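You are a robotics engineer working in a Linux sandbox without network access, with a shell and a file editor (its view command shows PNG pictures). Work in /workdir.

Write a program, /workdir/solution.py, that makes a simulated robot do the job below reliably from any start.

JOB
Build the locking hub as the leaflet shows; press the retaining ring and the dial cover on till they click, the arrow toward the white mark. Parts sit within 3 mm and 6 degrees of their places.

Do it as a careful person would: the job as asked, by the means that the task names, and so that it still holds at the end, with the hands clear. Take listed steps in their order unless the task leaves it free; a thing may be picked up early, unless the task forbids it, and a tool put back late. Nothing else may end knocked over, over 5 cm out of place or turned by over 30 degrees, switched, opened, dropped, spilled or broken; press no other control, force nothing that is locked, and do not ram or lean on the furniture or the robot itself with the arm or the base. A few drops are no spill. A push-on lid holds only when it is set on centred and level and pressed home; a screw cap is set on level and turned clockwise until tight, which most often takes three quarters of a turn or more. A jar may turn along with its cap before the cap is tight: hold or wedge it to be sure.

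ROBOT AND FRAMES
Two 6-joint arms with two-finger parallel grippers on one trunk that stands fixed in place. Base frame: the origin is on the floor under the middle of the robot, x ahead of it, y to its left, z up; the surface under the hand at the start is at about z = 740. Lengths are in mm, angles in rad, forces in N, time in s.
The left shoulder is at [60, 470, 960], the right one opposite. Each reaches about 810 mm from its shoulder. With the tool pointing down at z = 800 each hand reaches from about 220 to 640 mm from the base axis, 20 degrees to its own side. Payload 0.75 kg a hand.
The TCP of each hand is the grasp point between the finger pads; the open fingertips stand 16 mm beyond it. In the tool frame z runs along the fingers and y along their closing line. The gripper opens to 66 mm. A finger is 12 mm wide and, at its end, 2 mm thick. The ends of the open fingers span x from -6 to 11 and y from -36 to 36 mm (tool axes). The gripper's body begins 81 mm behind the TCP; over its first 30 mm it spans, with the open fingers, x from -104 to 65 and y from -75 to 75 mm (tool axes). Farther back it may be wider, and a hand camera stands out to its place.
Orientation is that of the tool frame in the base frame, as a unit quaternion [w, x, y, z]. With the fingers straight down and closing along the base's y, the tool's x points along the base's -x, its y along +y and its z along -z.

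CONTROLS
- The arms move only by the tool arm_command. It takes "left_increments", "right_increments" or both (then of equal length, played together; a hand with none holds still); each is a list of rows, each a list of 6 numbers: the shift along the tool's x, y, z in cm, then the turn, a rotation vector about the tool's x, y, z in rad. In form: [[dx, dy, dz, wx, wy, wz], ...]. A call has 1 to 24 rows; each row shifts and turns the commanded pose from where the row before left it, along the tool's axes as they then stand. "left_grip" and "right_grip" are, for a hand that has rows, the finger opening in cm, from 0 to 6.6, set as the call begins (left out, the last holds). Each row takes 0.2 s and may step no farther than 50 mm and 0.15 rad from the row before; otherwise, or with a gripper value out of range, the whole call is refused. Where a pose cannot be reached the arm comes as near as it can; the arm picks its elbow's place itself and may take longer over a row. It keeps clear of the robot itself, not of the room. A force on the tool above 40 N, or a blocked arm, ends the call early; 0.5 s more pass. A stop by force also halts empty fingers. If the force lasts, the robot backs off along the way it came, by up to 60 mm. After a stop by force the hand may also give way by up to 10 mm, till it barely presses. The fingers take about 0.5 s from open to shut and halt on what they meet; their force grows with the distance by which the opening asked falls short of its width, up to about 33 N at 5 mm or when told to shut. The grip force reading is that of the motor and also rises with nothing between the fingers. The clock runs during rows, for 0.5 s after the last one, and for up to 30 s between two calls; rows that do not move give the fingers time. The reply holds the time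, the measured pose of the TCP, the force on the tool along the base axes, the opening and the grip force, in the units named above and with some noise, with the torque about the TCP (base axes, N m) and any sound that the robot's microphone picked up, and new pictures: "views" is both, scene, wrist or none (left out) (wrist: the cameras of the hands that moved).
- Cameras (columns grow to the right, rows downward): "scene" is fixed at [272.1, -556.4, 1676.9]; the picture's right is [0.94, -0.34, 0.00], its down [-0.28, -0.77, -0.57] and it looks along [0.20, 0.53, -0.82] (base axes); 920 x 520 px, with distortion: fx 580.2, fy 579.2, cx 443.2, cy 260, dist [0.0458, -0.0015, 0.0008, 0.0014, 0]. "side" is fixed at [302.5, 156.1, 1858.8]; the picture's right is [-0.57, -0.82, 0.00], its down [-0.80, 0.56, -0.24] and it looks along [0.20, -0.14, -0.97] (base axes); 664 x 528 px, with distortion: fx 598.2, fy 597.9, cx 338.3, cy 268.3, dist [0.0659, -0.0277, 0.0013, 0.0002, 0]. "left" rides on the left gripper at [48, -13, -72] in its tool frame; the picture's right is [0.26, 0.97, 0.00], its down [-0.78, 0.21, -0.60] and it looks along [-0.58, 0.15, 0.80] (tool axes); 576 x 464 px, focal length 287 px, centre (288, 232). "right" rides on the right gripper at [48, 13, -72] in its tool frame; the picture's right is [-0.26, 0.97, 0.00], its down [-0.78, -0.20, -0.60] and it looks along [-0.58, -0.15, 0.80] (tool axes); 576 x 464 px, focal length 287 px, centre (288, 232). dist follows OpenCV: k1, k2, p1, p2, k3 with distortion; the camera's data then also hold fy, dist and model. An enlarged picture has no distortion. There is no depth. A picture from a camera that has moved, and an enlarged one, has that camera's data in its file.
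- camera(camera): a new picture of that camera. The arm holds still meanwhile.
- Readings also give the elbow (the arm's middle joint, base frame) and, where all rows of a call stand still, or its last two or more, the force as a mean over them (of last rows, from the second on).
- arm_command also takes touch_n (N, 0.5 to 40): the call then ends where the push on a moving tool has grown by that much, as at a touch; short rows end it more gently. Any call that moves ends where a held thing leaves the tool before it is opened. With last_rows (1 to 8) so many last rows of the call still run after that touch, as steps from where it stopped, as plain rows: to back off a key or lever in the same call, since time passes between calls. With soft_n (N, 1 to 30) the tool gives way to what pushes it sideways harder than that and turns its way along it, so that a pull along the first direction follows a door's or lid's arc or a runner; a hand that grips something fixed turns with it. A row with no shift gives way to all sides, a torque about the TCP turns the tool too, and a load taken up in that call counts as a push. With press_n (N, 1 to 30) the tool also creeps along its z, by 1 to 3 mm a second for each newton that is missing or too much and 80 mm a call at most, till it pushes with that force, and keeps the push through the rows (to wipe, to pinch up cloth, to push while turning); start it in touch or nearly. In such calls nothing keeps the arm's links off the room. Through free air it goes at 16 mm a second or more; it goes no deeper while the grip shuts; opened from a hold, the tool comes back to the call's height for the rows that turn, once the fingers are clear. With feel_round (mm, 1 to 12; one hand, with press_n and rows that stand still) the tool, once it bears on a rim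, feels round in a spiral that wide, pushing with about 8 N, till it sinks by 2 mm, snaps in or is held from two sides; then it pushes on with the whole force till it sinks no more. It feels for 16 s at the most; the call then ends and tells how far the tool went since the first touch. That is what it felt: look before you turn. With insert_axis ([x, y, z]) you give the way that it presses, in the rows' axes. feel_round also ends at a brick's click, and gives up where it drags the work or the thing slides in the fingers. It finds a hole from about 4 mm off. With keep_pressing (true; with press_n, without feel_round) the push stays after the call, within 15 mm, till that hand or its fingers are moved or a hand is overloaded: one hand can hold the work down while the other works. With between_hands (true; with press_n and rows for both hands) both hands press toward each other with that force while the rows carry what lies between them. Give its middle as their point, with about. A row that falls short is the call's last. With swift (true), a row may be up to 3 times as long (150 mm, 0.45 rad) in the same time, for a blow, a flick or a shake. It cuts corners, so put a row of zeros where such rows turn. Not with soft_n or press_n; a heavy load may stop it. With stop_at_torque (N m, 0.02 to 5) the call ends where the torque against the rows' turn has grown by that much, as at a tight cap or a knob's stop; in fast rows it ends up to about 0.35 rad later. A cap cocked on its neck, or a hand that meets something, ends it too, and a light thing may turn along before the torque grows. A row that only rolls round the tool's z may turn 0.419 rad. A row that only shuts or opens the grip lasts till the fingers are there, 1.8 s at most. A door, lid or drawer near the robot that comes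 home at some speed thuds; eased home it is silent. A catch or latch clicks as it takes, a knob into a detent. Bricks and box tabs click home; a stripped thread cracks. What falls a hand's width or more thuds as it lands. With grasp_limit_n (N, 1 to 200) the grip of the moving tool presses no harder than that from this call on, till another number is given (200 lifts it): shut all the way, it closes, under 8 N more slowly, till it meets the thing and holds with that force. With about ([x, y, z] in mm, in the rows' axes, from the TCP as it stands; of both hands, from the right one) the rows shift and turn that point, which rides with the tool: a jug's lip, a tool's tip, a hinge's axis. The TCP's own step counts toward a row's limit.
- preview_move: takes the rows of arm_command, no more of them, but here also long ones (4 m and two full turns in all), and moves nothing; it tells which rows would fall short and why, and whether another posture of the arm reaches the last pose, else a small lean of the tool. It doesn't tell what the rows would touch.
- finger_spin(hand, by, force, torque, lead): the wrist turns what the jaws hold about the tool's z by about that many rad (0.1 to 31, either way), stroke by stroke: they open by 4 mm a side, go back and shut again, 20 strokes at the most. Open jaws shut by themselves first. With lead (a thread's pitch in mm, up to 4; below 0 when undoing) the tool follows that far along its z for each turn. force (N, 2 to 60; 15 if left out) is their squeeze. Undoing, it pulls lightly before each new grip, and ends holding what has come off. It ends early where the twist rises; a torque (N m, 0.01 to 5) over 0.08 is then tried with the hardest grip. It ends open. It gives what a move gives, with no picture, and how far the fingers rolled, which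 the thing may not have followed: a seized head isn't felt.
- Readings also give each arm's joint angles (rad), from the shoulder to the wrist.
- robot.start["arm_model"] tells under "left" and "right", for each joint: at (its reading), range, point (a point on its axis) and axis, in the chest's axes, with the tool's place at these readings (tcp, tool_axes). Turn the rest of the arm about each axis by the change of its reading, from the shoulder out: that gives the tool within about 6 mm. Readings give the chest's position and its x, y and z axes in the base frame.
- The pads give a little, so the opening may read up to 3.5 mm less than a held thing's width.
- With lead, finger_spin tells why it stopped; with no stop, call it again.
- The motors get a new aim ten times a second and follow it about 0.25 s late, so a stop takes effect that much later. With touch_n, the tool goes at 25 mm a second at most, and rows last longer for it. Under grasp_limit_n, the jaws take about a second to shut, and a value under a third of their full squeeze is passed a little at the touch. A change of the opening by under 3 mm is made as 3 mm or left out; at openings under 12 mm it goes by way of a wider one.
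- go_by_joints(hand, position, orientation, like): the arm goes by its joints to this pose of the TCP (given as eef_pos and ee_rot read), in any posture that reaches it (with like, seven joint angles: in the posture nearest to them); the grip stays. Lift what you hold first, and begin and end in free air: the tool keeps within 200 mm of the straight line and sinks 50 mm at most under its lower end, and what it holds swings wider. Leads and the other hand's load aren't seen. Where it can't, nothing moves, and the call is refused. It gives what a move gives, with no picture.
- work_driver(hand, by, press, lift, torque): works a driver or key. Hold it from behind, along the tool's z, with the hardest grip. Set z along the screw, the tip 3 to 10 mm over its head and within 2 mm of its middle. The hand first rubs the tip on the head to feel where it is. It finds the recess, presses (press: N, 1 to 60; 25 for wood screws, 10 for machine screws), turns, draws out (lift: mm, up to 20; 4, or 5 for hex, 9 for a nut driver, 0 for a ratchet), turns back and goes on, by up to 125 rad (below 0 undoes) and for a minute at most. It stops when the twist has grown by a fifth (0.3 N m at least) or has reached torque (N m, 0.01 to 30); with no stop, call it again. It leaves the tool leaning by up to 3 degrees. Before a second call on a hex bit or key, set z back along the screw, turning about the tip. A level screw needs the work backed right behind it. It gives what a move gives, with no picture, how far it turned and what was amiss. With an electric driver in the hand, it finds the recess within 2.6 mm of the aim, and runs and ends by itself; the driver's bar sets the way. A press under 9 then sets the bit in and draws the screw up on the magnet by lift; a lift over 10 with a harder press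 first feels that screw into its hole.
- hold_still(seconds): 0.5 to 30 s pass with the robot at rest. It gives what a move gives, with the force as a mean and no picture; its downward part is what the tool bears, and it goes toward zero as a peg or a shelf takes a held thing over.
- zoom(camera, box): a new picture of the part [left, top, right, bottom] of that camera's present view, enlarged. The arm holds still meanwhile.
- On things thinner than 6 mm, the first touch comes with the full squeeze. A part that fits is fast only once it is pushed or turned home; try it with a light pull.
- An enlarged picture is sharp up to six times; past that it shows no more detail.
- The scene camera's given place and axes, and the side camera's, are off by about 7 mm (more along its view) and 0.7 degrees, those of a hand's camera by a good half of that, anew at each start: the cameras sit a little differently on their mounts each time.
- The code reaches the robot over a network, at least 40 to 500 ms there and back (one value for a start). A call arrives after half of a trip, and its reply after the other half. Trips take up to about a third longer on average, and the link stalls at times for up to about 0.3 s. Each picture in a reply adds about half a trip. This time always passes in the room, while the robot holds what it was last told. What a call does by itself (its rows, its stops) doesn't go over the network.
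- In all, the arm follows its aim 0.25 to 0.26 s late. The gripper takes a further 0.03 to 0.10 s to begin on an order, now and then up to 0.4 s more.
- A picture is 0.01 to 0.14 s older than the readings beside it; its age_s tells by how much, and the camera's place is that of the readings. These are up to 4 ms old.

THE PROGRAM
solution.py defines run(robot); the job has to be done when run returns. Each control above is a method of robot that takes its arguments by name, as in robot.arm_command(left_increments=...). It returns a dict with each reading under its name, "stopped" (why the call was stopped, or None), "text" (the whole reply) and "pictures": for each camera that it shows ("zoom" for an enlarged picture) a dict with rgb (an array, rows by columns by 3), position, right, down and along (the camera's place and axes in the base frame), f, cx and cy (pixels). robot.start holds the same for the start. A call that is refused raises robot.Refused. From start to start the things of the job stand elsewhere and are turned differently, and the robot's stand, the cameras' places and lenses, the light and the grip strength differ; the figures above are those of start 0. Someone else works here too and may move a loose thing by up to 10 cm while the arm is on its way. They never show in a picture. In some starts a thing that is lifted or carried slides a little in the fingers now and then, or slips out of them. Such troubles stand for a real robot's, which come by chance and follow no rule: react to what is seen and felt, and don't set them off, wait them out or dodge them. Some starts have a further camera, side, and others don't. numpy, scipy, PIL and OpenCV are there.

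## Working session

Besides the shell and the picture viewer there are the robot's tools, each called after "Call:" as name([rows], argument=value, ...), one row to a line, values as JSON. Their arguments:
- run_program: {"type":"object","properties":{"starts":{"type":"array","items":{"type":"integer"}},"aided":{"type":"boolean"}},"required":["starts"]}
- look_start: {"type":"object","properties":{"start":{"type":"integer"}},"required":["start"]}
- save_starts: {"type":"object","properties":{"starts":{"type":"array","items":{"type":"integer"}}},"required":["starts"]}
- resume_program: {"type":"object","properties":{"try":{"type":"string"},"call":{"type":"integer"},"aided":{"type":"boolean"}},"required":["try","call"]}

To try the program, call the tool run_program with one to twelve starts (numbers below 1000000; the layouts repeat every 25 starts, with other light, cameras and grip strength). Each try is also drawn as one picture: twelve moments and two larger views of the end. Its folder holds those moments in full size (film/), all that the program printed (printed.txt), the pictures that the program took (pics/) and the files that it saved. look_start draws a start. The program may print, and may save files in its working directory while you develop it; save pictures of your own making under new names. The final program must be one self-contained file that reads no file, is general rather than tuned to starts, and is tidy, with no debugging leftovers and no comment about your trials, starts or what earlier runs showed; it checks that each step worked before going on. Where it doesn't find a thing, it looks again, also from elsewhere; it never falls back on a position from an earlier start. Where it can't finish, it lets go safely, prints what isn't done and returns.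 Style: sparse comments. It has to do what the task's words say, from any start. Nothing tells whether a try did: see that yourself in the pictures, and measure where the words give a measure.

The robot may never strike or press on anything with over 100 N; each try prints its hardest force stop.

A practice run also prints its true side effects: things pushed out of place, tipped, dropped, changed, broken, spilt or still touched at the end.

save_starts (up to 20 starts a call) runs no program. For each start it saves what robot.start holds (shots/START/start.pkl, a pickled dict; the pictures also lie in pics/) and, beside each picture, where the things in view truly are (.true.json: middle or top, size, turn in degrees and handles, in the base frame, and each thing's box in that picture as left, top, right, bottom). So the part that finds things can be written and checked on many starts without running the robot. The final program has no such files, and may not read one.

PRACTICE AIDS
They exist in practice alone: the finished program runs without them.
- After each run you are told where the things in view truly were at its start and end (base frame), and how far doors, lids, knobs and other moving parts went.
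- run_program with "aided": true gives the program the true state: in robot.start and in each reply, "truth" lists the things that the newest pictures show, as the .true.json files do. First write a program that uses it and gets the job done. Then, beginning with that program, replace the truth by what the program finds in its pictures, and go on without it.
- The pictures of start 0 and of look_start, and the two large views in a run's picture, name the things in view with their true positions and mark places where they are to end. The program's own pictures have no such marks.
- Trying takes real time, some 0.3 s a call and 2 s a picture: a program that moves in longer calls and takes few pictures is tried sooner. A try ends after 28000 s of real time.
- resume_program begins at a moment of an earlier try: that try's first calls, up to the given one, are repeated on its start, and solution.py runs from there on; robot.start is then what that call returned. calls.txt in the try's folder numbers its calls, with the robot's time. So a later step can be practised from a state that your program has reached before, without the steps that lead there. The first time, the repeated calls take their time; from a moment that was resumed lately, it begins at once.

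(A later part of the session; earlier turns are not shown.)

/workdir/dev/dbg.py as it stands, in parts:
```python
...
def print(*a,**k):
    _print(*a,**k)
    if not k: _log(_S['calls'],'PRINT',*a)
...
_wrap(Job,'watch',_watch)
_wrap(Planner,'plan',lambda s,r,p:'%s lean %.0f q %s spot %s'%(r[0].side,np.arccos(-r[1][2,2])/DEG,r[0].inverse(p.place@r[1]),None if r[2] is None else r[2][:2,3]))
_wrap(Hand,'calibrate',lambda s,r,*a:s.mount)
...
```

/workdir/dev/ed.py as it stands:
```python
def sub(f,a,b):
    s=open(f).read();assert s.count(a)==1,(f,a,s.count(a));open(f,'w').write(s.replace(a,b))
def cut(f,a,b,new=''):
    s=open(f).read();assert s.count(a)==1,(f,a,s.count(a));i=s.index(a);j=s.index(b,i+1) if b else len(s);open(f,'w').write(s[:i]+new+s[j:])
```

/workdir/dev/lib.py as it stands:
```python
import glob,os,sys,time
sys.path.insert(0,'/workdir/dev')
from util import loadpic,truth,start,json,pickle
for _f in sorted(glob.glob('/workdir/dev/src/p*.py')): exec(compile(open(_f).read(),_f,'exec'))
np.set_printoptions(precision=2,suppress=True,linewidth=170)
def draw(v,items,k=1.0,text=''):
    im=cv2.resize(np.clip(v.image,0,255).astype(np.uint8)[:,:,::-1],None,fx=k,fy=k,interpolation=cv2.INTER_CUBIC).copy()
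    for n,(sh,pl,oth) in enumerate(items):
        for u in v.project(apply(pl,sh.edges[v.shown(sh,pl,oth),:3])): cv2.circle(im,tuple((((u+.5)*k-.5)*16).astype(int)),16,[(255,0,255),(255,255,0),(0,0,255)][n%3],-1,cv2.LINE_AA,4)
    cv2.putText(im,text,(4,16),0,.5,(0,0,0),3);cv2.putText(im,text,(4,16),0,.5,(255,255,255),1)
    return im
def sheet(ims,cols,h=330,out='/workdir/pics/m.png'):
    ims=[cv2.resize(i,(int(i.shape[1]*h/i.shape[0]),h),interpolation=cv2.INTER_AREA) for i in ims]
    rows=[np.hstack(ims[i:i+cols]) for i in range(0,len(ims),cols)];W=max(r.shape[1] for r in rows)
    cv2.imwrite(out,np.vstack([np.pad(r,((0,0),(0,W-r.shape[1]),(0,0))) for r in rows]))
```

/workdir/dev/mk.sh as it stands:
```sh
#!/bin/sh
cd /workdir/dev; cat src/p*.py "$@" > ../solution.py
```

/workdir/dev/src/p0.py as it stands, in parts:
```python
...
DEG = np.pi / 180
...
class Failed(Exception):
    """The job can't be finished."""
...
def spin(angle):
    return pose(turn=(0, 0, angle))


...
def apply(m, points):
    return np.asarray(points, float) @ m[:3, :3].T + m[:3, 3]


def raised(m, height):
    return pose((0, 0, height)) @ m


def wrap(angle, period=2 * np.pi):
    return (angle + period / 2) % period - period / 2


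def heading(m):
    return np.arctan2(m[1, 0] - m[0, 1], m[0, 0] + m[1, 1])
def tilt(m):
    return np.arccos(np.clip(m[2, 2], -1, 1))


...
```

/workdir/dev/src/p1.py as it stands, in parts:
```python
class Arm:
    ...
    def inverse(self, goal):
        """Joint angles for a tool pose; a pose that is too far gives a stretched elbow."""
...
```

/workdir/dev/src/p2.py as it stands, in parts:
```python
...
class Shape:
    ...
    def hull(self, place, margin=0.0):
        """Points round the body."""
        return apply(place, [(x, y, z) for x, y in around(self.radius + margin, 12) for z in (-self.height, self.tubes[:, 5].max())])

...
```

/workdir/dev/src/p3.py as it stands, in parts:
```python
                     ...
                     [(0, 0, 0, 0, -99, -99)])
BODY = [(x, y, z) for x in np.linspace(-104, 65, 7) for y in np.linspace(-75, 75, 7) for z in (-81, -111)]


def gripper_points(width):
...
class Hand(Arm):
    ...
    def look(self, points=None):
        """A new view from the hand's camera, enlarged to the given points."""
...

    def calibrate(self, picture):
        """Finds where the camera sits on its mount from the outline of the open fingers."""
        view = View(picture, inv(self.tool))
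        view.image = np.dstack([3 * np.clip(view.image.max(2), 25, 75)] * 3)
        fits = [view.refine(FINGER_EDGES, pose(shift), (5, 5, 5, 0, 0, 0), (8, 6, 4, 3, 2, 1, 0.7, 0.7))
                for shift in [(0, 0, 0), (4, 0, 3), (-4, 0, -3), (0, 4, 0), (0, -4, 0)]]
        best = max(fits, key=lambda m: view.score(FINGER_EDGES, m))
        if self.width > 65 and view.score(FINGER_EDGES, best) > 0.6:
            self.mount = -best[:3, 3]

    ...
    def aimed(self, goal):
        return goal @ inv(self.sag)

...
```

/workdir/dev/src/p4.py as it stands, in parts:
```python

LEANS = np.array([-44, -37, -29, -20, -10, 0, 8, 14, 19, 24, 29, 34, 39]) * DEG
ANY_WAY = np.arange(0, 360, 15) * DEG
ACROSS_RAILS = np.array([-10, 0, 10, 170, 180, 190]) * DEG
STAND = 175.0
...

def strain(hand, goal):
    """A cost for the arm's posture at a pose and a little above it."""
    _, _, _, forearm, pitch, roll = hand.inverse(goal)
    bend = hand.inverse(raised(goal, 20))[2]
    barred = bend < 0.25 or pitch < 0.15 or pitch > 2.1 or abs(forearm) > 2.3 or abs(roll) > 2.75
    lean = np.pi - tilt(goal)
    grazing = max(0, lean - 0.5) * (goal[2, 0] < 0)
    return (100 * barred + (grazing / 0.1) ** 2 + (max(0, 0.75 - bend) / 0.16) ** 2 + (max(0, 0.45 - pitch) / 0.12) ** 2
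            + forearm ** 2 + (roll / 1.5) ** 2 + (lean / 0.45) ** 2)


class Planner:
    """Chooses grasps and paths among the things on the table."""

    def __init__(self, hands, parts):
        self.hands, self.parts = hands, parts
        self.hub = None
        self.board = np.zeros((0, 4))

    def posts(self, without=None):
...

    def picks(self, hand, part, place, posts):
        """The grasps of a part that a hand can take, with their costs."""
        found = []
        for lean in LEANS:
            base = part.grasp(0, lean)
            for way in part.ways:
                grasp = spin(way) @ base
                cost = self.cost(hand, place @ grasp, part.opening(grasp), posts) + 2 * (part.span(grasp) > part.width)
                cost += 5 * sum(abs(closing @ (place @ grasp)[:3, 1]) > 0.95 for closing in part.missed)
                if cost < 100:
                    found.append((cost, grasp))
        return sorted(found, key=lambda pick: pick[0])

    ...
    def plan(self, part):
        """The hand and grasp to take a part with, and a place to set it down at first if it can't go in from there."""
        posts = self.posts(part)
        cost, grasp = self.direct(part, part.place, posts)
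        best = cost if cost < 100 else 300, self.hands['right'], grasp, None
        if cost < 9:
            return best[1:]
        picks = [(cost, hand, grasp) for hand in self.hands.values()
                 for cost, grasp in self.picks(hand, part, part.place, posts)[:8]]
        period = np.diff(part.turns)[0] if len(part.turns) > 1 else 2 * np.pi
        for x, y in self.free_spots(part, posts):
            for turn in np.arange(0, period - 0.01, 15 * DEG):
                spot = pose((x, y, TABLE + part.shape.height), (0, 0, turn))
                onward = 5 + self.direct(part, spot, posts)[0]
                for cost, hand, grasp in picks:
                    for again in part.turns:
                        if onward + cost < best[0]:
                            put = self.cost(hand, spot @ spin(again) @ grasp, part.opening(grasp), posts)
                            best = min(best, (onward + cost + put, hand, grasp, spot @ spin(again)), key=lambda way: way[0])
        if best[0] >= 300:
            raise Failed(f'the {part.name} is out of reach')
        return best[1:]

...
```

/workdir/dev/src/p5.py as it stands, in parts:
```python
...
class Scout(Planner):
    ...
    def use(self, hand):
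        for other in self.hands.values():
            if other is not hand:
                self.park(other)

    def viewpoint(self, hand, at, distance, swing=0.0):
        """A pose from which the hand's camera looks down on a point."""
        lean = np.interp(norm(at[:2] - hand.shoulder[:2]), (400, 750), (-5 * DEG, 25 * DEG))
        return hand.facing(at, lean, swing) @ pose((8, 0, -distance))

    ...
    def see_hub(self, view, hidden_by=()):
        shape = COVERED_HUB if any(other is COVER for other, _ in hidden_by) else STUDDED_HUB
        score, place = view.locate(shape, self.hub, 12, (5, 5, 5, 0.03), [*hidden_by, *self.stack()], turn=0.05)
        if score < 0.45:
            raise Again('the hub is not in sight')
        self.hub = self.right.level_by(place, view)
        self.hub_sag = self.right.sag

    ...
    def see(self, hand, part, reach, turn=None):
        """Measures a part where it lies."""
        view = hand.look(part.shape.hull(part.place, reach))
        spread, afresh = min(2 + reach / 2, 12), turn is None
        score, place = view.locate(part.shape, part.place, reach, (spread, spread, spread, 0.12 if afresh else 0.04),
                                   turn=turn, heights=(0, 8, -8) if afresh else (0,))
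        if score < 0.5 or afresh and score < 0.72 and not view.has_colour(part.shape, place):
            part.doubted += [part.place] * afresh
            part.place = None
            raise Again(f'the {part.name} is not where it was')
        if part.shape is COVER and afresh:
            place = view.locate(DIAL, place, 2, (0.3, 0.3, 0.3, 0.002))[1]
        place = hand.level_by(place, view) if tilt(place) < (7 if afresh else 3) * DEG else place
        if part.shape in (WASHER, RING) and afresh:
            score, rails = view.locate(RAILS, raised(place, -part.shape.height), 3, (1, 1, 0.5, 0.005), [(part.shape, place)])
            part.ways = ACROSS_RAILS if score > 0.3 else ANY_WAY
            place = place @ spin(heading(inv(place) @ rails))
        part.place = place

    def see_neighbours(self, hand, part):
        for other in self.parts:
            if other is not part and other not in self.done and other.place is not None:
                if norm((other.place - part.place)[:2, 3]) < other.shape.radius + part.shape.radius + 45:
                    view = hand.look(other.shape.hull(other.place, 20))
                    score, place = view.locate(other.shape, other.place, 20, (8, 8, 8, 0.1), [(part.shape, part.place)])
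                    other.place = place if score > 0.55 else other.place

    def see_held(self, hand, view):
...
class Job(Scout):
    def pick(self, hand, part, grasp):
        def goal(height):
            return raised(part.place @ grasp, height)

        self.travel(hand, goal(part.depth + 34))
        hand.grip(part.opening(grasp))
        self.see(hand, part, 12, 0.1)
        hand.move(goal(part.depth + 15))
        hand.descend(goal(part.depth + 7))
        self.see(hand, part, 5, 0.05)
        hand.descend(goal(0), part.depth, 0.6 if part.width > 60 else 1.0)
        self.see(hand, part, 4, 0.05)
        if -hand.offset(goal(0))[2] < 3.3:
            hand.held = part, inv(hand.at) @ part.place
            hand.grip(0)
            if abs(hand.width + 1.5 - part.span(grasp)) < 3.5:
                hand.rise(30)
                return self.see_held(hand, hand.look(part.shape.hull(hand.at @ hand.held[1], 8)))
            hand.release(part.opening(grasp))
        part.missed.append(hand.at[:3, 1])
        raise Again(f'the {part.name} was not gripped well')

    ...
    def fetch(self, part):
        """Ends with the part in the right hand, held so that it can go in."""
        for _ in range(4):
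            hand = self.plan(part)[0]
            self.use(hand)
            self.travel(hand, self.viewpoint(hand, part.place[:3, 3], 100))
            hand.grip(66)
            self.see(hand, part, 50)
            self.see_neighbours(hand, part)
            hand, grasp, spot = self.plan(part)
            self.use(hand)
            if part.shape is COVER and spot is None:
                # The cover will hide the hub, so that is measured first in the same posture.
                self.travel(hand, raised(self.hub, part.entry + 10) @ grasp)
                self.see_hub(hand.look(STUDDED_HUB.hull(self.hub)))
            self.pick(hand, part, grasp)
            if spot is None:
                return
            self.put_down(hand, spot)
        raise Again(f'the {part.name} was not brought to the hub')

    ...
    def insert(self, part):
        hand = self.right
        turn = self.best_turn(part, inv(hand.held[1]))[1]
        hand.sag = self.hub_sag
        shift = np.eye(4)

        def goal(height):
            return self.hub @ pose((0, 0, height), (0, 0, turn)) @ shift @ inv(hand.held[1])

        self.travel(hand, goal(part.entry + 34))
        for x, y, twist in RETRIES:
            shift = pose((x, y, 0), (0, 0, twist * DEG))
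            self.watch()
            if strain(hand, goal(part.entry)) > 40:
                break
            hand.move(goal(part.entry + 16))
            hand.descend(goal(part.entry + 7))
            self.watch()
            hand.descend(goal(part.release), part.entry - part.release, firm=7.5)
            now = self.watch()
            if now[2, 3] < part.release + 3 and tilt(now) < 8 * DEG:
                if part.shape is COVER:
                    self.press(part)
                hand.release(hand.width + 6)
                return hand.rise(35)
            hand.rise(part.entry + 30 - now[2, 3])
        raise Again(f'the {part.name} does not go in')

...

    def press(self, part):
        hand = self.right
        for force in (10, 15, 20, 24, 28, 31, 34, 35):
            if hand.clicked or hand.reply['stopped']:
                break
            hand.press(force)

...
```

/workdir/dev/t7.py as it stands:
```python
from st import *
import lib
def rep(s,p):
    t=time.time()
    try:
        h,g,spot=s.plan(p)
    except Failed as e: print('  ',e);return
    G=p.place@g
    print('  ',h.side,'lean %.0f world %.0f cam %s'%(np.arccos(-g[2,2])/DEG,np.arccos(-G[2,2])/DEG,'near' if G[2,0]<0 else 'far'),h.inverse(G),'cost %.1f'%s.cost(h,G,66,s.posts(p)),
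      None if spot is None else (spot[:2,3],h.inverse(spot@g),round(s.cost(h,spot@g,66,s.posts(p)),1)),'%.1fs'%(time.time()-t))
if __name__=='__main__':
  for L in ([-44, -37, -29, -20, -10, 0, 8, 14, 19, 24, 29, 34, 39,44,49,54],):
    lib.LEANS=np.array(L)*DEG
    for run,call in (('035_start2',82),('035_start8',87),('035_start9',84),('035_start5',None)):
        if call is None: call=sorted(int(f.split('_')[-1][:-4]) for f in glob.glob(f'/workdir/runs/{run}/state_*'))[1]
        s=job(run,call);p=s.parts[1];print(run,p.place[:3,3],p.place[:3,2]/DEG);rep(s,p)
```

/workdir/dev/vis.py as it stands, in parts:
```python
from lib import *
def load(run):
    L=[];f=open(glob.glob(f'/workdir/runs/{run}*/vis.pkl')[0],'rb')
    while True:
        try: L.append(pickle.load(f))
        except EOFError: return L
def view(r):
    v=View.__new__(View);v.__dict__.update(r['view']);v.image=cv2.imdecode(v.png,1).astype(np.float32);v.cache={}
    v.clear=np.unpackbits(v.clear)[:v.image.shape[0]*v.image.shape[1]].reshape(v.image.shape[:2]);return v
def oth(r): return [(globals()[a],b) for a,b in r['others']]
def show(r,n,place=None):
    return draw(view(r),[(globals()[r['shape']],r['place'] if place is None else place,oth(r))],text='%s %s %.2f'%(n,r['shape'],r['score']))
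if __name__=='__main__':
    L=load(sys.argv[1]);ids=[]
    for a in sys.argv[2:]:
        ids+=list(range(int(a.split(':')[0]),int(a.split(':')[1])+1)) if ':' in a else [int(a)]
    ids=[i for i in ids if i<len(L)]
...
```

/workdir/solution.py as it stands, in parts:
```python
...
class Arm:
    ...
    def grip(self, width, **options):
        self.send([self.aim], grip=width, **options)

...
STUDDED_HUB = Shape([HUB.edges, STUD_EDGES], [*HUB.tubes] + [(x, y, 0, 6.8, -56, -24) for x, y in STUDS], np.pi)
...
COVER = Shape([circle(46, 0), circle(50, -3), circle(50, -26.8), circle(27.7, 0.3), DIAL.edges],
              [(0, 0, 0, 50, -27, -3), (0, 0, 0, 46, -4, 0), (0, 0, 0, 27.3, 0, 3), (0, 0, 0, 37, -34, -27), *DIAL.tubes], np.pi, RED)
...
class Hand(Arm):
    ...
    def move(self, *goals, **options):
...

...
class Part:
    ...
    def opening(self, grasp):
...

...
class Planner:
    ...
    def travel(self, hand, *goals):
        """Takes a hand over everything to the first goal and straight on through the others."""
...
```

```bash
cd /workdir/dev
python3 - <<'E'
from ed import *
sub('src/p4.py',"LEANS = np.array([-44, -37, -29, -20, -10, 0, 8, 14, 19, 24, 29, 34, 39]) * DEG\n",
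"LEANS = np.array([-44, -37, -29, -20, -10, 0, 8, 14, 19, 24, 29, 34, 39]) * DEG\nFAR_LEANS = np.r_[LEANS, np.array([43, 47, 51, 55, 59, 63, 67]) * DEG]\n")
cut('src/p4.py',"def strain(hand, goal):","class Planner",'''def strain(hand, goal):
    """A cost for the arm's posture at a pose and a little above it."""
    goal = hand.aimed(goal)
    _, shoulder, _, forearm, pitch, roll = hand.inverse(goal)
    bend = hand.inverse(raised(goal, 20))[2]
    if shoulder > -0.165 or bend < 0.25 or not 0.1 < pitch < 2.1 or abs(forearm) > 2.3 or abs(roll) > 2.75:
        return 100
    lean = np.pi - tilt(goal)
    grazing = np.clip(lean - 0.5, 0, 0.25) * (goal[2, 0] < 0)
    near_limits = np.maximum([(shoulder + 0.27) / 0.025, (0.75 - bend) / 0.16, (0.45 - pitch) / 0.12], 0)
    return (np.r_[near_limits, grazing / 0.1, forearm, roll / 1.5, lean / 0.45] ** 2).sum()


''')
sub('src/p4.py',"def picks(self, hand, part, place, posts):","def picks(self, hand, part, place, posts, leans=LEANS):")
sub('src/p4.py',"for lean in LEANS:\n            base","for lean in leans:\n            base")
sub('src/p4.py',"""        best = cost if cost < 100 else 300, self.hands['right'], grasp, None
        if cost < 9:
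            return best[1:]
        picks = [(cost, hand, grasp) for hand in self.hands.values()
                 for cost, grasp in self.picks(hand, part, part.place, posts)[:8]]
""","""        best = cost, self.hands['right'], grasp, None
        if cost < 9:
            return best[1:]
        if cost >= 100:
            best = 300, self.hands['left' if part.place[1, 3] > 0 else 'right'], None, None
        picks = [(cost, hand, grasp) for hand in self.hands.values()
                 for cost, grasp in self.picks(hand, part, part.place, posts, FAR_LEANS)[:8]]
""")
sub('src/p4.py',"""                            best = min(best, (onward + cost + put, hand, grasp, spot @ spin(again)), key=lambda way: way[0])
        if best[0] >= 300:
            raise Failed(f'the {part.name} is out of reach')
""","""                            if max(onward, put) < 100 and onward + cost + put < best[0]:
                                best = onward + cost + put, hand, grasp, spot @ spin(again)
""")
sub('src/p3.py',"""BODY = [(x, y, z) for x in np.linspace(-104, 65, 7) for y in np.linspace(-75, 75, 7) for z in (-81, -111)]
""","""BODY = [(x, y, z) for x in np.linspace(-104, 65, 7) for y in np.linspace(-75, 75, 7) for z in (-81, -111)]
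BODY += [(56, y, -66) for y in (-24, 0, 24)]
""")
sub('src/p3.py',"""    def calibrate(self""","""    def overlooks(self, place):
        \"\"\"Whether the camera looks steeply enough onto a top face to measure it.\"\"\"
        x, y, z = apply(inv(place) @ self.at, self.lens.eye)
        return z > 0.28 * np.hypot(x, y)

    def calibrate(self""")
sub('src/p5.py',"""        \"\"\"Measures a part where it lies.\"\"\"
""","""        \"\"\"Measures a part where it lies.\"\"\"
        if not hand.overlooks(part.place):
            return
""")
sub('src/p5.py',"""                return self.see_held(hand, hand.look(part.shape.hull(hand.at @ hand.held[1], 8)))
""","""                if hand.overlooks(hand.at @ hand.held[1]):
                    self.see_held(hand, hand.look(part.shape.hull(hand.at @ hand.held[1], 8)))
                return
""")
sub('src/p5.py',"""            hand, grasp, spot = self.plan(part)
            self.use(hand)
""","""            hand, grasp, spot = self.plan(part)
            if grasp is None:
                raise Failed(f'the {part.name} is out of reach')
            self.use(hand)
""")
sub('dbg.py',"lambda s,r,p:'%s lean %.0f q %s spot %s'%(r[0].side,np.arccos(-r[1][2,2])/DEG,r[0].inverse(p.place@r[1]),","lambda s,r,p:'None' if r[1] is None else '%s lean %.0f q %s spot %s'%(r[0].side,np.arccos(-r[1][2,2])/DEG,r[0].inverse(r[0].aimed(p.place@r[1])),")
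sub('t7.py',"    G=p.place@g","    if g is None: print('   none');return\n    G=p.place@g")
sub('t7.py',"    lib.LEANS=np.array(L)*DEG\n","")
E
python3 t7.py
```

```text
035_start2 [642.63  82.88 766.81] [14.53 -5.78 55.12]
   left lean 55 world 39 cam near [-0.6  -0.28  0.68  0.09  0.49 -0.18] cost 5.5 (array([ 420., -120.]), array([-1.17, -0.27,  0.83,  1.29,  0.54, -1.65]), np.float64(13.3)) 4.7s
035_start8 [740.36 194.11 774.19] [-0.33 -0.81 57.29]
   left lean 55 world 55 cam near [-0.36 -0.22  0.68 -0.57  0.19  0.66] cost 20.7 (array([400., -60.]), array([-0.76, -0.34,  0.97, -1.26,  0.86,  1.92]), np.float64(12.9)) 5.6s
035_start9 [581.72 -28.74 768.2 ] [-0.35 12.05 56.01]
   right lean 44 world 42 cam far [ 0.85 -0.24  0.63 -0.75  0.76 -2.23] cost 26.9 None 4.1s
035_start5 [664.86 203.97 769.09] [17.58  8.81 53.82]
   left lean 34 world 20 cam near [-0.39 -0.2   0.39 -0.09  1.04 -0.32] cost 2.7 (array([400., -60.]), array([-0.93, -0.48,  1.06, -0.46,  0.48,  0.73]), np.float64(5.0)) 4.5s
```

```bash
cd /workdir/dev; python3 - <<'E'
from ed import *
cut('src/p5.py',"    def pick(self, hand, part, grasp):","        hand.move(goal(part.depth + 15))",'''    def approach(self, part):
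        """Looks at a part and brings a hand over it; gives the plan for it."""
        hand = self.plan(part)[0]
        self.use(hand)
        self.travel(hand, self.viewpoint(hand, part.place[:3, 3], 100))
        hand.grip(66)
        self.see(hand, part, 50)
        self.see_neighbours(hand, part)
        for _ in range(3):
            hand, grasp, spot = self.plan(part)
            if grasp is None:
                raise Failed(f'the {part.name} is out of reach')
            self.use(hand)
            if part.shape is COVER and spot is None:
                # The cover will hide the hub, so that is measured first in the same posture.
                self.travel(hand, raised(self.hub, part.entry + 10) @ grasp)
                self.see_hub(hand.look(STUDDED_HUB.hull(self.hub)))
            expected = strain(hand, part.place @ grasp)
            self.travel(hand, raised(part.place @ grasp, part.depth + 34))
            hand.grip(part.opening(grasp))
            self.see(hand, part, 16, 0.1)
            if strain(hand, part.place @ grasp) < expected + 8:
                break
        return hand, grasp, spot

    def pick(self, hand, part, grasp):
        def goal(height):
            return raised(part.place @ grasp, height)

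''')
cut('src/p5.py',"""            hand = self.plan(part)[0]
            self.use(hand)
            self.travel(hand, self.viewpoint(hand, part.place[:3, 3], 100))
            hand.grip(66)
            self.see(hand, part, 50)
            self.see_neighbours(hand, part)
            hand, grasp, spot = self.plan(part)
            if grasp is None:
                raise Failed(f'the {part.name} is out of reach')
            self.use(hand)
            if part.shape is COVER and spot is None:
                # The cover will hide the hub, so that is measured first in the same posture.
                self.travel(hand, raised(self.hub, part.entry + 10) @ grasp)
                self.see_hub(hand.look(STUDDED_HUB.hull(self.hub)))
            self.pick(""","            self.pick(hand, part, grasp)\n            if spot is None","            hand, grasp, spot = self.approach(part)\n")
sub('src/p5.py',"self.press(part)\n                hand.release","self.press()\n                hand.release")
sub('src/p5.py',"self.press(part)\n        hand.rise","self.press()\n        hand.rise")
sub('src/p5.py',"def press(self, part):","def press(self):")
sub('src/p0.py','''def wrap(angle, period=2 * np.pi):
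    return (angle + period / 2) % period - period / 2


''','')
E
sed -n '/def fetch/,/def watch/p' src/p5.py; grep -n "wrap(" src/*.py; ./mk.sh dbg.py; python3 -c "import py_compile;py_compile.compile('/workdir/solution.py')"
```

```text
    def fetch(self, part):
        """Ends with the part in the right hand, held so that it can go in."""
        for _ in range(4):
            hand, grasp, spot = self.approach(part)
            self.pick(hand, part, grasp)
            if spot is None:
                return
            self.put_down(hand, spot)
        raise Again(f'the {part.name} was not brought to the hub')

    def watch(self):
```

Call:
run_program(starts=[2,8,10,14,17,11], aided=true)

```text
start 2: the program ran to its end; ended at 653 s after 465 calls; force stops 0; side effects: none; picture: runs/036_start2/film.png
truly, at the start (base frame, mm): thrust washer middle [486.0, 193.0, 762.0], turned -111.0 degrees; drive gear middle [638.0, 89.0, 759.0], turned -133.0 degrees; return spring middle [365.0, -49.0, 747.0], turned 149.0 degrees; dial spring middle [453.0, -337.0, 746.0], turned 101.0 degrees; clutch ring middle [590.0, -312.0, 746.0], turned -13.0 degrees; cam cup middle [355.0, -214.0, 753.0], turned 49.0 degrees; retaining ring middle [453.0, 109.0, 762.0], turned -111.0 degrees; dial cover middle [537.0, -441.0, 766.0], turned 73.0 degrees; parts board middle [521.0, 131.0, 750.0], turned -111.0 degrees
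truly, at the end (base frame, mm): thrust washer middle [560.0, -150.0, 797.0], turned -147.0 degrees; drive gear middle [560.0, -150.0, 812.0], turned -150.0 degrees; return spring middle [559.0, -151.0, 802.0], turned 129.0 degrees; clutch ring middle [560.0, -150.0, 815.0], turned -29.0 degrees; cam cup middle [560.0, -150.0, 834.0], turned 27.0 degrees; retaining ring middle [560.0, -150.0, 828.0], turned 145.0 degrees; dial cover middle [560.0, -150.0, 848.0], turned -90.0 degrees; parts board middle [521.0, 131.0, 750.0], turned -111.0 degrees

start 8: the program ran to its end; ended at 632 s after 254 calls; force stops 0; side effects: none; picture: runs/036_start8/film.png
truly, at the start (base frame, mm): thrust washer middle [470.0, 151.0, 762.0], turned -88.0 degrees; drive gear middle [732.0, 190.0, 753.0], turned 78.0 degrees; return spring middle [614.0, 52.0, 757.0], turned 22.0 degrees; dial spring middle [373.0, -271.0, 746.0], turned 61.0 degrees; clutch ring middle [377.0, -158.0, 746.0], turned -165.0 degrees; cam cup middle [393.0, -466.0, 753.0], turned -128.0 degrees; retaining ring middle [472.0, 61.0, 762.0], turned -88.0 degrees; dial cover middle [591.0, -362.0, 766.0], turned 81.0 degrees; parts board middle [526.0, 107.0, 750.0], turned -88.0 degrees
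truly, at the end (base frame, mm): thrust washer middle [560.0, -150.0, 797.0], turned -166.0 degrees; drive gear middle [732.0, 190.0, 753.0], turned 78.0 degrees; return spring middle [614.0, 52.0, 757.0], turned 22.0 degrees; dial spring middle [373.0, -271.0, 746.0], turned 61.0 degrees; clutch ring middle [377.0, -158.0, 746.0], turned -165.0 degrees; cam cup middle [393.0, -466.0, 753.0], turned -128.0 degrees; retaining ring middle [472.0, 61.0, 762.0], turned -88.0 degrees; dial cover middle [591.0, -362.0, 766.0], turned 81.0 degrees; parts board middle [526.0, 107.0, 750.0], turned -88.0 degrees; leaflet middle [830.0, -247.0, 873.0], turned -85.0 degrees
the drive gear is not where it was
the drive gear is not where it was
the drive gear is not where it was
the drive gear is not where it was
the drive gear is not where it was
the drive gear is not where it was
the drive gear is not where it was
the drive gear is not where it was
File "solution.py", line 1195, in build
    self.fit(part)
    ~~~~~~~~^^^^^^
  File "solution.py", line 1307, in _fit2
    return _fit(s,p)
  File "solution.py", line 1237, in g
    c=_S['calls'];r=f(self,*a,**k)
                    ~^^^^^^^^^^^^^
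  File "solution.py", line 1190, in fit
    raise Failed(f'the {part.name} could not be fitted')
<run_path>.Failed: the drive gear could not be fitted

start 10: the program ran to its end; ended at 611 s after 449 calls; force stops 0; side effects: none; picture: runs/036_start10/film.png
truly, at the start (base frame, mm): thrust washer middle [445.0, 140.0, 762.0], turned -97.0 degrees; drive gear middle [689.0, 128.0, 753.0], turned -64.0 degrees; return spring middle [389.0, -208.0, 747.0], turned 129.0 degrees; dial spring middle [496.0, -294.0, 746.0], turned 77.0 degrees; clutch ring middle [563.0, -380.0, 746.0], turned 17.0 degrees; cam cup middle [342.0, -462.0, 753.0], turned -87.0 degrees; retaining ring middle [434.0, 50.0, 762.0], turned -97.0 degrees; dial cover middle [712.0, -480.0, 766.0], turned -80.0 degrees; parts board middle [494.0, 88.0, 750.0], turned -97.0 degrees
truly, at the end (base frame, mm): thrust washer middle [559.0, -150.0, 797.0], turned -169.0 degrees; drive gear middle [560.0, -150.0, 812.0], turned 30.0 degrees; return spring middle [561.0, -151.0, 802.0], turned 133.0 degrees; dial spring middle [561.0, -150.0, 843.0], turned 79.0 degrees; clutch ring middle [560.0, -150.0, 815.0], turned 30.0 degrees; cam cup middle [561.0, -150.0, 834.0], turned -25.0 degrees; retaining ring middle [560.0, -150.0, 828.0], turned -125.0 degrees; dial cover middle [560.0, -150.0, 848.0], turned -91.0 degrees
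the thrust washer is not where it was

start 14: the program ran to its end; ended at 149 s after 87 calls; force stops 0; side effects: none; picture: runs/036_start14/film.png
truly, at the start (base frame, mm): thrust washer middle [445.0, 179.0, 762.0], turned -92.0 degrees; drive gear middle [680.0, -102.0, 758.0], turned 169.0 degrees; return spring middle [536.0, 187.0, 757.0], turned 99.0 degrees; dial spring middle [688.0, -288.0, 746.0], turned -147.0 degrees; clutch ring middle [512.0, -378.0, 746.0], turned 142.0 degrees; cam cup middle [255.0, -245.0, 753.0], turned -22.0 degrees; retaining ring middle [441.0, 89.0, 762.0], turned -92.0 degrees; dial cover middle [698.0, -522.0, 766.0], turned 170.0 degrees; parts board middle [498.0, 132.0, 750.0], turned -92.0 degrees
truly, at the end (base frame, mm): thrust washer middle [560.0, -150.0, 797.0], turned 170.0 degrees; drive gear middle [680.0, -102.0, 758.0], turned 169.0 degrees; return spring middle [536.0, 187.0, 757.0], turned 99.0 degrees; dial spring middle [688.0, -288.0, 746.0], turned -147.0 degrees; clutch ring middle [512.0, -378.0, 746.0], turned 142.0 degrees; cam cup middle [255.0, -245.0, 753.0], turned -22.0 degrees; retaining ring middle [441.0, 89.0, 762.0], turned -92.0 degrees; dial cover middle [698.0, -522.0, 766.0], turned 170.0 degrees; leaflet middle [834.0, -114.0, 873.0], turned -91.0 degrees; parts board middle [498.0, 132.0, 750.0], turned -92.0 degrees
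**k)
                    ~^^^^^^^^^^^^^
  File "solution.py", line 1183, in fit
    self.fetch(part)
    ~~~~~~~~~~^^^^^^
  File "solution.py", line 1080, in fetch
    hand, grasp, spot = self.approach(part)
                        ~~~~~~~~~~~~~^^^^^^
  File "solution.py", line 1027, in approach
    raise Failed(f'the {part.name} is out of reach')
<run_path>.Failed: the drive gear is out of reach

start 17: the program ran to its end; ended at 816 s after 535 calls; force stops 0; side effects: lh clutch is still touched; picture: runs/036_start17/film.png
truly, at the start (base frame, mm): thrust washer middle [520.0, 223.0, 762.0], turned -127.0 degrees; drive gear middle [740.0, 210.0, 753.0], turned 14.0 degrees; return spring middle [397.0, -103.0, 747.0], turned 112.0 degrees; dial spring middle [395.0, -391.0, 746.0], turned 40.0 degrees; clutch ring middle [409.0, -287.0, 746.0], turned -37.0 degrees; cam cup middle [328.0, -476.0, 753.0], turned 172.0 degrees; retaining ring middle [467.0, 151.0, 762.0], turned -127.0 degrees; dial cover middle [577.0, -414.0, 766.0], turned 136.0 degrees; parts board middle [537.0, 154.0, 750.0], turned -127.0 degrees
truly, at the end (base frame, mm): thrust washer middle [559.0, -150.0, 797.0], turned 165.0 degrees; drive gear middle [560.0, -150.0, 812.0], turned -90.0 degrees; return spring middle [559.0, -150.0, 802.0], turned 95.0 degrees; dial spring middle [395.0, -391.0, 746.0], turned 40.0 degrees; clutch ring middle [559.0, -153.0, 861.0], turned -30.0 degrees; cam cup middle [328.0, -476.0, 753.0], turned 172.0 degrees; retaining ring middle [560.0, -150.0, 828.0], turned 167.0 degrees; dial cover middle [577.0, -414.0, 766.0], turned 136.0 degrees; leaflet middle [837.0, -186.0, 873.0], turned -87.0 degrees; parts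 board middle [537.0, 154.0, 750.0], turned -127.0 degrees
the hub is not in sight
the hub is not in sight
the hub is not in sight
the hub is not in sight
the hub is not in sight
the hub is not in sight
the clutch ring is not in the fingers
the hub is not in sight
ile "solution.py", line 1195, in build
    self.fit(part)
    ~~~~~~~~^^^^^^
  File "solution.py", line 1307, in _fit2
    return _fit(s,p)
  File "solution.py", line 1237, in g
    c=_S['calls'];r=f(self,*a,**k)
                    ~^^^^^^^^^^^^^
  File "solution.py", line 1190, in fit
    raise Failed(f'the {part.name} could not be fitted')
<run_path>.Failed: the clutch ring could not be fitted

start 11: the program ran to its end; ended at 674 s after 499 calls; force stops 0; side effects: none; picture: runs/036_start11/film.png
truly, at the start (base frame, mm): thrust washer middle [485.0, 182.0, 762.0], turned -93.0 degrees; drive gear middle [341.0, -167.0, 753.0], turned -140.0 degrees; return spring middle [522.0, -12.0, 747.0], turned 73.0 degrees; dial spring middle [710.0, -210.0, 746.0], turned -123.0 degrees; clutch ring middle [490.0, -328.0, 746.0], turned 78.0 degrees; cam cup middle [533.0, -430.0, 753.0], turned -82.0 degrees; retaining ring middle [480.0, 92.0, 762.0], turned -93.0 degrees; dial cover middle [680.0, -347.0, 766.0], turned 169.0 degrees; parts board middle [538.0, 134.0, 750.0], turned -93.0 degrees
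truly, at the end (base frame, mm): thrust washer middle [560.0, -150.0, 797.0], turned -153.0 degrees; drive gear middle [560.0, -150.0, 812.0], turned -150.0 degrees; return spring middle [558.0, -150.0, 802.0], turned 56.0 degrees; dial spring middle [559.0, -150.0, 843.0], turned -138.0 degrees; clutch ring middle [560.0, -150.0, 815.0], turned 90.0 degrees; cam cup middle [560.0, -150.0, 834.0], turned -53.0 degrees; retaining ring middle [560.0, -150.0, 828.0], turned -164.0 degrees; dial cover middle [560.0, -150.0, 848.0], turned -89.0 degrees; parts board middle [538.0, 134.0, 750.0], turned -93.0 degrees
the return spring was not gripped well
```

```bash
cd /workdir/dev; sed -n '/fit drive/,$p' ../runs/036_start8/log.txt | cut -c1-170 | head -24; echo; sed -n '/fit drive/,$p' ../runs/036_start14/log.txt | cut -c1-170 | head -8; echo; sed -n '/fit clutch/,$p' ../runs/036_start17/log.txt | cut -c1-170 | head -50
```

```text
92 fit drive gear
  92 plan (0) left lean 55 q [-0.35 -0.2   0.59 -0.45  0.32  0.52] spot [400. -60.]
  96 grip (1) 66 -> 65.9
   v84 GEAR r50 0.79 [723.2 172.5 765.8] d [-16.8 -20.4  -9.2] tilt [-1.1  0.8] yaw 13.8 0.2s
  97 plan (0) left lean 51 q [-0.37 -0.2   0.62 -0.49  0.36  0.57] spot [400. -60.]
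  99 grip (1) 66 -> 65.9
   v85 GEAR r16 0.21 [709.4 183.4 761. ] d [-12.    9.6  -3.2] tilt [-3.1  0.7] yaw 18.8 0.1s
100 PRINT the drive gear is not where it was
100 recover
101 survey
  spot 106 GEAR 0.18/0.00/0.00/0.00/0.00/0.00/0.00/0.00/0.00/0.00/0.15/0.00/0.00/0.00/0.00/0.00/0.00/0.00/0.00/0.00
  spot 110 GEAR 0.00/0.00/0.00/0.65
  115 survey (14) hub [ 562. -152.  827.] board 806 thrust [ 2. -2.] drive [8. 4.] retaining [3. 1.] return [4. 1.] clutch [-0. -1.] cam [-4. -2.] dial [ 0. -1.] dial [-0
  115 plan (0) left lean 55 q [-0.34 -0.2   0.62 -0.53  0.29  0.61] spot [300.   0.]
  118 grip (1) 66 -> 65.9
   v110 GEAR r50 0.80 [720.2 171.4 763.8] d [-20.2 -22.7 -10.4] tilt [-0.2 -0.1] yaw 13.7 0.2s
  119 plan (0) left lean 51 q [-0.38 -0.21  0.62 -0.49  0.35  0.57] spot [400. -60.]
  121 grip (1) 66 -> 65.9
   v111 GEAR r16 0.21 [709.8 184.5 760.8] d [-10.1  13.3  -2.9] tilt [-1.6  1.5] yaw 16.0 0.2s
122 PRINT the drive gear is not where it was
122 recover
123 survey
  spot 132 GEAR 0.20/0.00/0.00/0.00/0.00/0.00/0.00/0.00/0.00/0.12/0.00/0.00/0.00/0.00/0.00/0.00/0.00/0.00/0.00/0.00
  spot 136 GEAR 0.00/0.00/0.00/0.65

84 fit drive gear
  84 plan (0) None
  86 grip (1) 66 -> 65.4
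   v42 GEAR r50 0.76 [ 685.8 -108.5  773. ] d [ 3.  -3.3  2. ] tilt [12.5 -0.1] yaw -11.7 0.3s
  87 plan (0) None
Traceback (most recent call last):
  File "solution.py", line 1325, in run
    try: _run(_Robot(robot))

300 fit clutch ring
  300 plan (0) right lean 8 q [ 0.38 -0.91  1.82  0.05  0.54 -0.06] spot None
  302 grip (1) 66 -> 66.0
   v111 CLUTCH r50 0.92 [ 409.4 -291.   753.1] d [-1.2  1.3 -2.2] tilt [0.4 0.7] yaw 21.3 0.2s
  303 plan (0) right lean 14 q [ 0.39 -0.94  1.9   0.03  0.42  0.  ] spot None
  305 grip (1) 29 -> 29.1
   v112 CLUTCH r16 0.93 [ 411.1 -290.4  750. ] d [ 1.  -0.6 -3.1] tilt [-0.4 -0.2] yaw 20.8 0.1s
306 pick right clutch ring 
  309 descend True -0.9,-1.1,6 -1.4,-1.3,2 -0.4,-0.9,0
   v113 CLUTCH r5 0.92 [ 411.3 -290.7  750. ] d [ 0.5 -0.2 -0. ] tilt [-0.2  0.1] yaw 20.7 0.1s
  315 descend True -0.8,-0.7,13 0.3,-0.4,11 -0.7,-0.2,6 0.1,-0.1,4 -0.2,-0.4,1 -0.8,-0.0,-0
   v114 CLUTCH r4 0.91 [ 411.  -290.7  749.9] d [-0.2 -0.  -0.1] tilt [-0.  0.] yaw 20.7 0.1s
      T clutch ring [409.0, -286.0, 746.0] -37.0 0
  317 grip (1) 0 -> 15.0
      T clutch ring [409.0, -287.0, 775.0] -38.0 0
      T clutch ring [408.0, -287.0, 775.0] -38.0 0
   v115 CLUTCH r4 0.86 [ 410.6 -290.1  778.3] d [-0.5 -0.2  0. ] tilt [-0.  -0.1] yaw 19.9 0.1s
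319 insert clutch ring
      T clutch ring [560.0, -153.0, 862.0] -30.0 1
      T clutch ring [560.0, -153.0, 863.0] -30.0 1
   v116 CLUTCH r4 0.83 [ 562.7 -156.5  867.5] d [0.6 0.3 0.4] tilt [0.2 0.9] yaw 28.1 0.1s
   v117 STUDDED_HUB r12 0.00 [ 562.2 -155.1  826.5] d [0. 0. 0.] tilt [ 0. -0.] yaw -1.6 0.2s
321 PRINT the hub is not in sight
321 recover
      T clutch ring [558.0, -153.0, 905.0] -30.0 1
322 put_down right 
      T clutch ring [298.0, 83.0, 755.0] 2.0 1
  328 descend False 3.1,-2.7,30 1.5,-2.8,25 1.3,-1.3,22 0.8,0.9,21 0.9,1.4,21 1.3,2.8,21(F11)
      T clutch ring [296.0, 89.0, 746.0] 1.0 0
  329 grip (1) 29 -> 29.1
  330 plan (0) right lean 14 q [ 1.11 -0.39  0.78  0.01  0.97  0.06] spot None
  332 grip (1) 66 -> 66.0
   v118 CLUTCH r50 0.93 [301.7  81.5 753.4] d [ 0.4 -1.5  0.3] tilt [ 0.1 -0.3] yaw 59.7 0.3s
  333 plan (0) right lean 14 q [ 1.1  -0.4   0.8   0.01  0.95  0.05] spot None
  335 grip (1) 29 -> 29.1
   v119 CLUTCH r16 0.93 [301.6  82.6 752.6] d [-0.3  1.6 -0.7] tilt [-0.1  0.3] yaw 59.6 0.1s
336 pick right clutch ring 
  340 descend True 0.2,-0.3,7 -0.5,-0.7,5 -0.3,-0.3,2 -1.2,-0.9,-2
   v120 CLUTCH r5 0.87 [301.7  82.5 752.8] d [ 0.2 -0.3 -0. ] tilt [-0.2 -0.1] yaw 59.6 0.1s
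  346 descend True -1.3,-0.5,11 -1.3,-0.6,9 -0.3,0.3,7 -0.1,0.8,7 0.4,1.4,5 -1.0,-1.5,-1
   v121 CLUTCH r4 0.86 [301.6  82.6 752.9] d [0.  0.1 0.1] tilt [-0.   0.1] yaw 59.6 0.1s
      T clutch ring [295.0, 87.0, 746.0] 4.0 0
  348 grip (1) 0 -> 15.0
      T clutch ring [296.0, 87.0, 774.0] 4.0 1
   v122 CLUTCH r4 0.83 [301.8  80.6 780.6] d [-0.2 -1.   0.4] tilt [0.4 0.5] yaw 61.8 0.1s
350 insert clutch ring
      T clutch ring [558.0, -150.0, 868.0] -30.0 2
   v123 CLUTCH r4 0.86 [ 560.5 -153.8  872.1] d [-0.1 -0.1 -0.1] tilt [ 0.5 -1.5] yaw 28.5 0.2s
   v124 STUDDED_HUB r12 0.26 [ 559.7 -165.7  827.6] d [ -2.6 -10.7   1.1] tilt [3.4 1.5] yaw -2.5 0.4s
352 PRINT the hub is not in sight
```

```bash
cd /workdir/dev; python3 - <<'E'
from vis import *
A=load('036_start8');B=load('036_start17');C=load('036_start14')
sheet([show(A[84],84),show(A[85],85),show(C[42],42),show(B[117],117),show(B[124],124),show(B[110],110)],3,400)
E
grep -n "HUB" ../runs/036_start17/log.txt | sed -n '1,30p' | cut -c1-140
```

```text
3:   v1 HUB r60 0.92 [ 557.8 -155.8  825.4] d [ -7.5 -16.7  -4.4] tilt [2.4 0.1] yaw -1.5 0.6s
4:  spot 16 HUB 0.85 COVER 0.74 RETURN_SPRING 0.83 DIAL_SPRING 0.82 WASHER 0.94 RING 0.94 CUP 0.89 CLUTCH 0.82 GEAR 0.15/0.00/0.00/0.00/0.00
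50:   v30 STUDDED_HUB r12 0.89 [ 562.  -154.3  826.3] d [0.  1.3 0.1] tilt [-0.   0.1] yaw -1.7 0.2s
56:   v32 STUDDED_HUB r12 0.82 [ 562.4 -154.8  826.5] d [ 0.4 -0.5  0.2] tilt [0.1 0.1] yaw -1.7 0.1s
61:   v34 STUDDED_HUB r12 0.81 [ 562.2 -154.6  826.6] d [-0.2  0.1  0.1] tilt [-0.1 -0. ] yaw -1.8 0.2s
66:   v35 STUDDED_HUB r12 0.85 [ 562.1 -155.   826.8] d [-0.1 -0.4  0.2] tilt [ 0.1 -0.2] yaw -1.6 0.1s
115:   v53 STUDDED_HUB r12 0.88 [ 561.6 -153.3  827. ] d [-0.5  1.9  0.2] tilt [ 0.1 -0.7] yaw -1.4 0.2s
121:   v55 STUDDED_HUB r12 0.89 [ 562.1 -153.7  826.8] d [ 0.3  0.5 -0.1] tilt [-0.  -0.1] yaw -1.6 0.2s
126:   v57 STUDDED_HUB r12 0.84 [ 561.9 -153.9  826.7] d [-0.1 -0.2 -0.2] tilt [-0.   0.1] yaw -1.7 0.1s
131:   v58 STUDDED_HUB r12 0.83 [ 562.1 -155.9  826.5] d [ 0.1 -2.1 -0.2] tilt [0.1 0.7] yaw -1.6 0.3s
183:   v80 STUDDED_HUB r12 0.88 [ 562.2 -154.4  826.7] d [0.1 0.7 0.1] tilt [-0.   0.1] yaw -1.7 0.2s
190:   v82 STUDDED_HUB r12 0.80 [ 562.4 -154.6  826.4] d [ 0.2 -0.3 -0.3] tilt [ 0.  -0.1] yaw -1.8 0.2s
195:   v84 STUDDED_HUB r12 0.83 [ 562.4 -154.5  826. ] d [-0.1  0.2 -0.4] tilt [-0.   0.2] yaw -1.8 0.2s
201:   v85 STUDDED_HUB r12 0.85 [ 562.2 -154.6  826.6] d [-0.2 -0.2  0.6] tilt [0. 0.] yaw -1.7 0.2s
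212:   v86 STUDDED_HUB r12 0.84 [ 562.  -155.   826.7] d [-0.1 -0.4  0.1] tilt [ 0.  -0.2] yaw -1.6 0.2s
236:   v96 STUDDED_HUB r12 0.88 [ 562.4 -154.6  826.6] d [ 0.3  0.7 -0.1] tilt [-0.   0.1] yaw -1.7 0.1s
242:   v98 STUDDED_HUB r12 0.84 [ 562.1 -154.8  826.6] d [-0.3 -0.3 -0. ] tilt [0.1 0.1] yaw -1.7 0.1s
247:   v100 STUDDED_HUB r12 0.82 [ 562.4 -154.9  826.4] d [ 0.3 -0.1 -0.1] tilt [-0.1 -0. ] yaw -1.8 0.2s
252:   v101 STUDDED_HUB r12 0.85 [ 562.2 -154.9  826.5] d [-0.2 -0.   0.1] tilt [ 0.1 -0.2] yaw -1.6 0.2s
284:   v117 STUDDED_HUB r12 0.00 [ 562.2 -155.1  826.5] d [0. 0. 0.] tilt [ 0. -0.] yaw -1.6 0.2s
311:   v124 STUDDED_HUB r12 0.26 [ 559.7 -165.7  827.6] d [ -2.6 -10.7   1.1] tilt [3.4 1.5] yaw -2.5 0.4s
338:   v131 STUDDED_HUB r12 0.18 [ 570.1 -153.   826.7] d [7.8 2.1 0.2] tilt [3.  0.5] yaw -1.5 0.3s
365:   v138 STUDDED_HUB r12 0.00 [ 562.2 -155.1  826.5] d [0. 0. 0.] tilt [ 0. -0.] yaw -1.6 0.3s
392:   v145 STUDDED_HUB r12 0.21 [ 560.  -164.8  826.7] d [-2.2 -9.7  0.2] tilt [1.3 2. ] yaw -1.9 0.2s
419:   v152 STUDDED_HUB r12 0.29 [ 569.9 -154.4  827. ] d [7.7 0.7 0.5] tilt [-0.4  1.8] yaw -3.9 0.2s
465:   v164 STUDDED_HUB r12 0.26 [ 570.  -154.4  826.7] d [7.7 0.7 0.2] tilt [-1.9 -0.4] yaw -3.2 0.3s
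```

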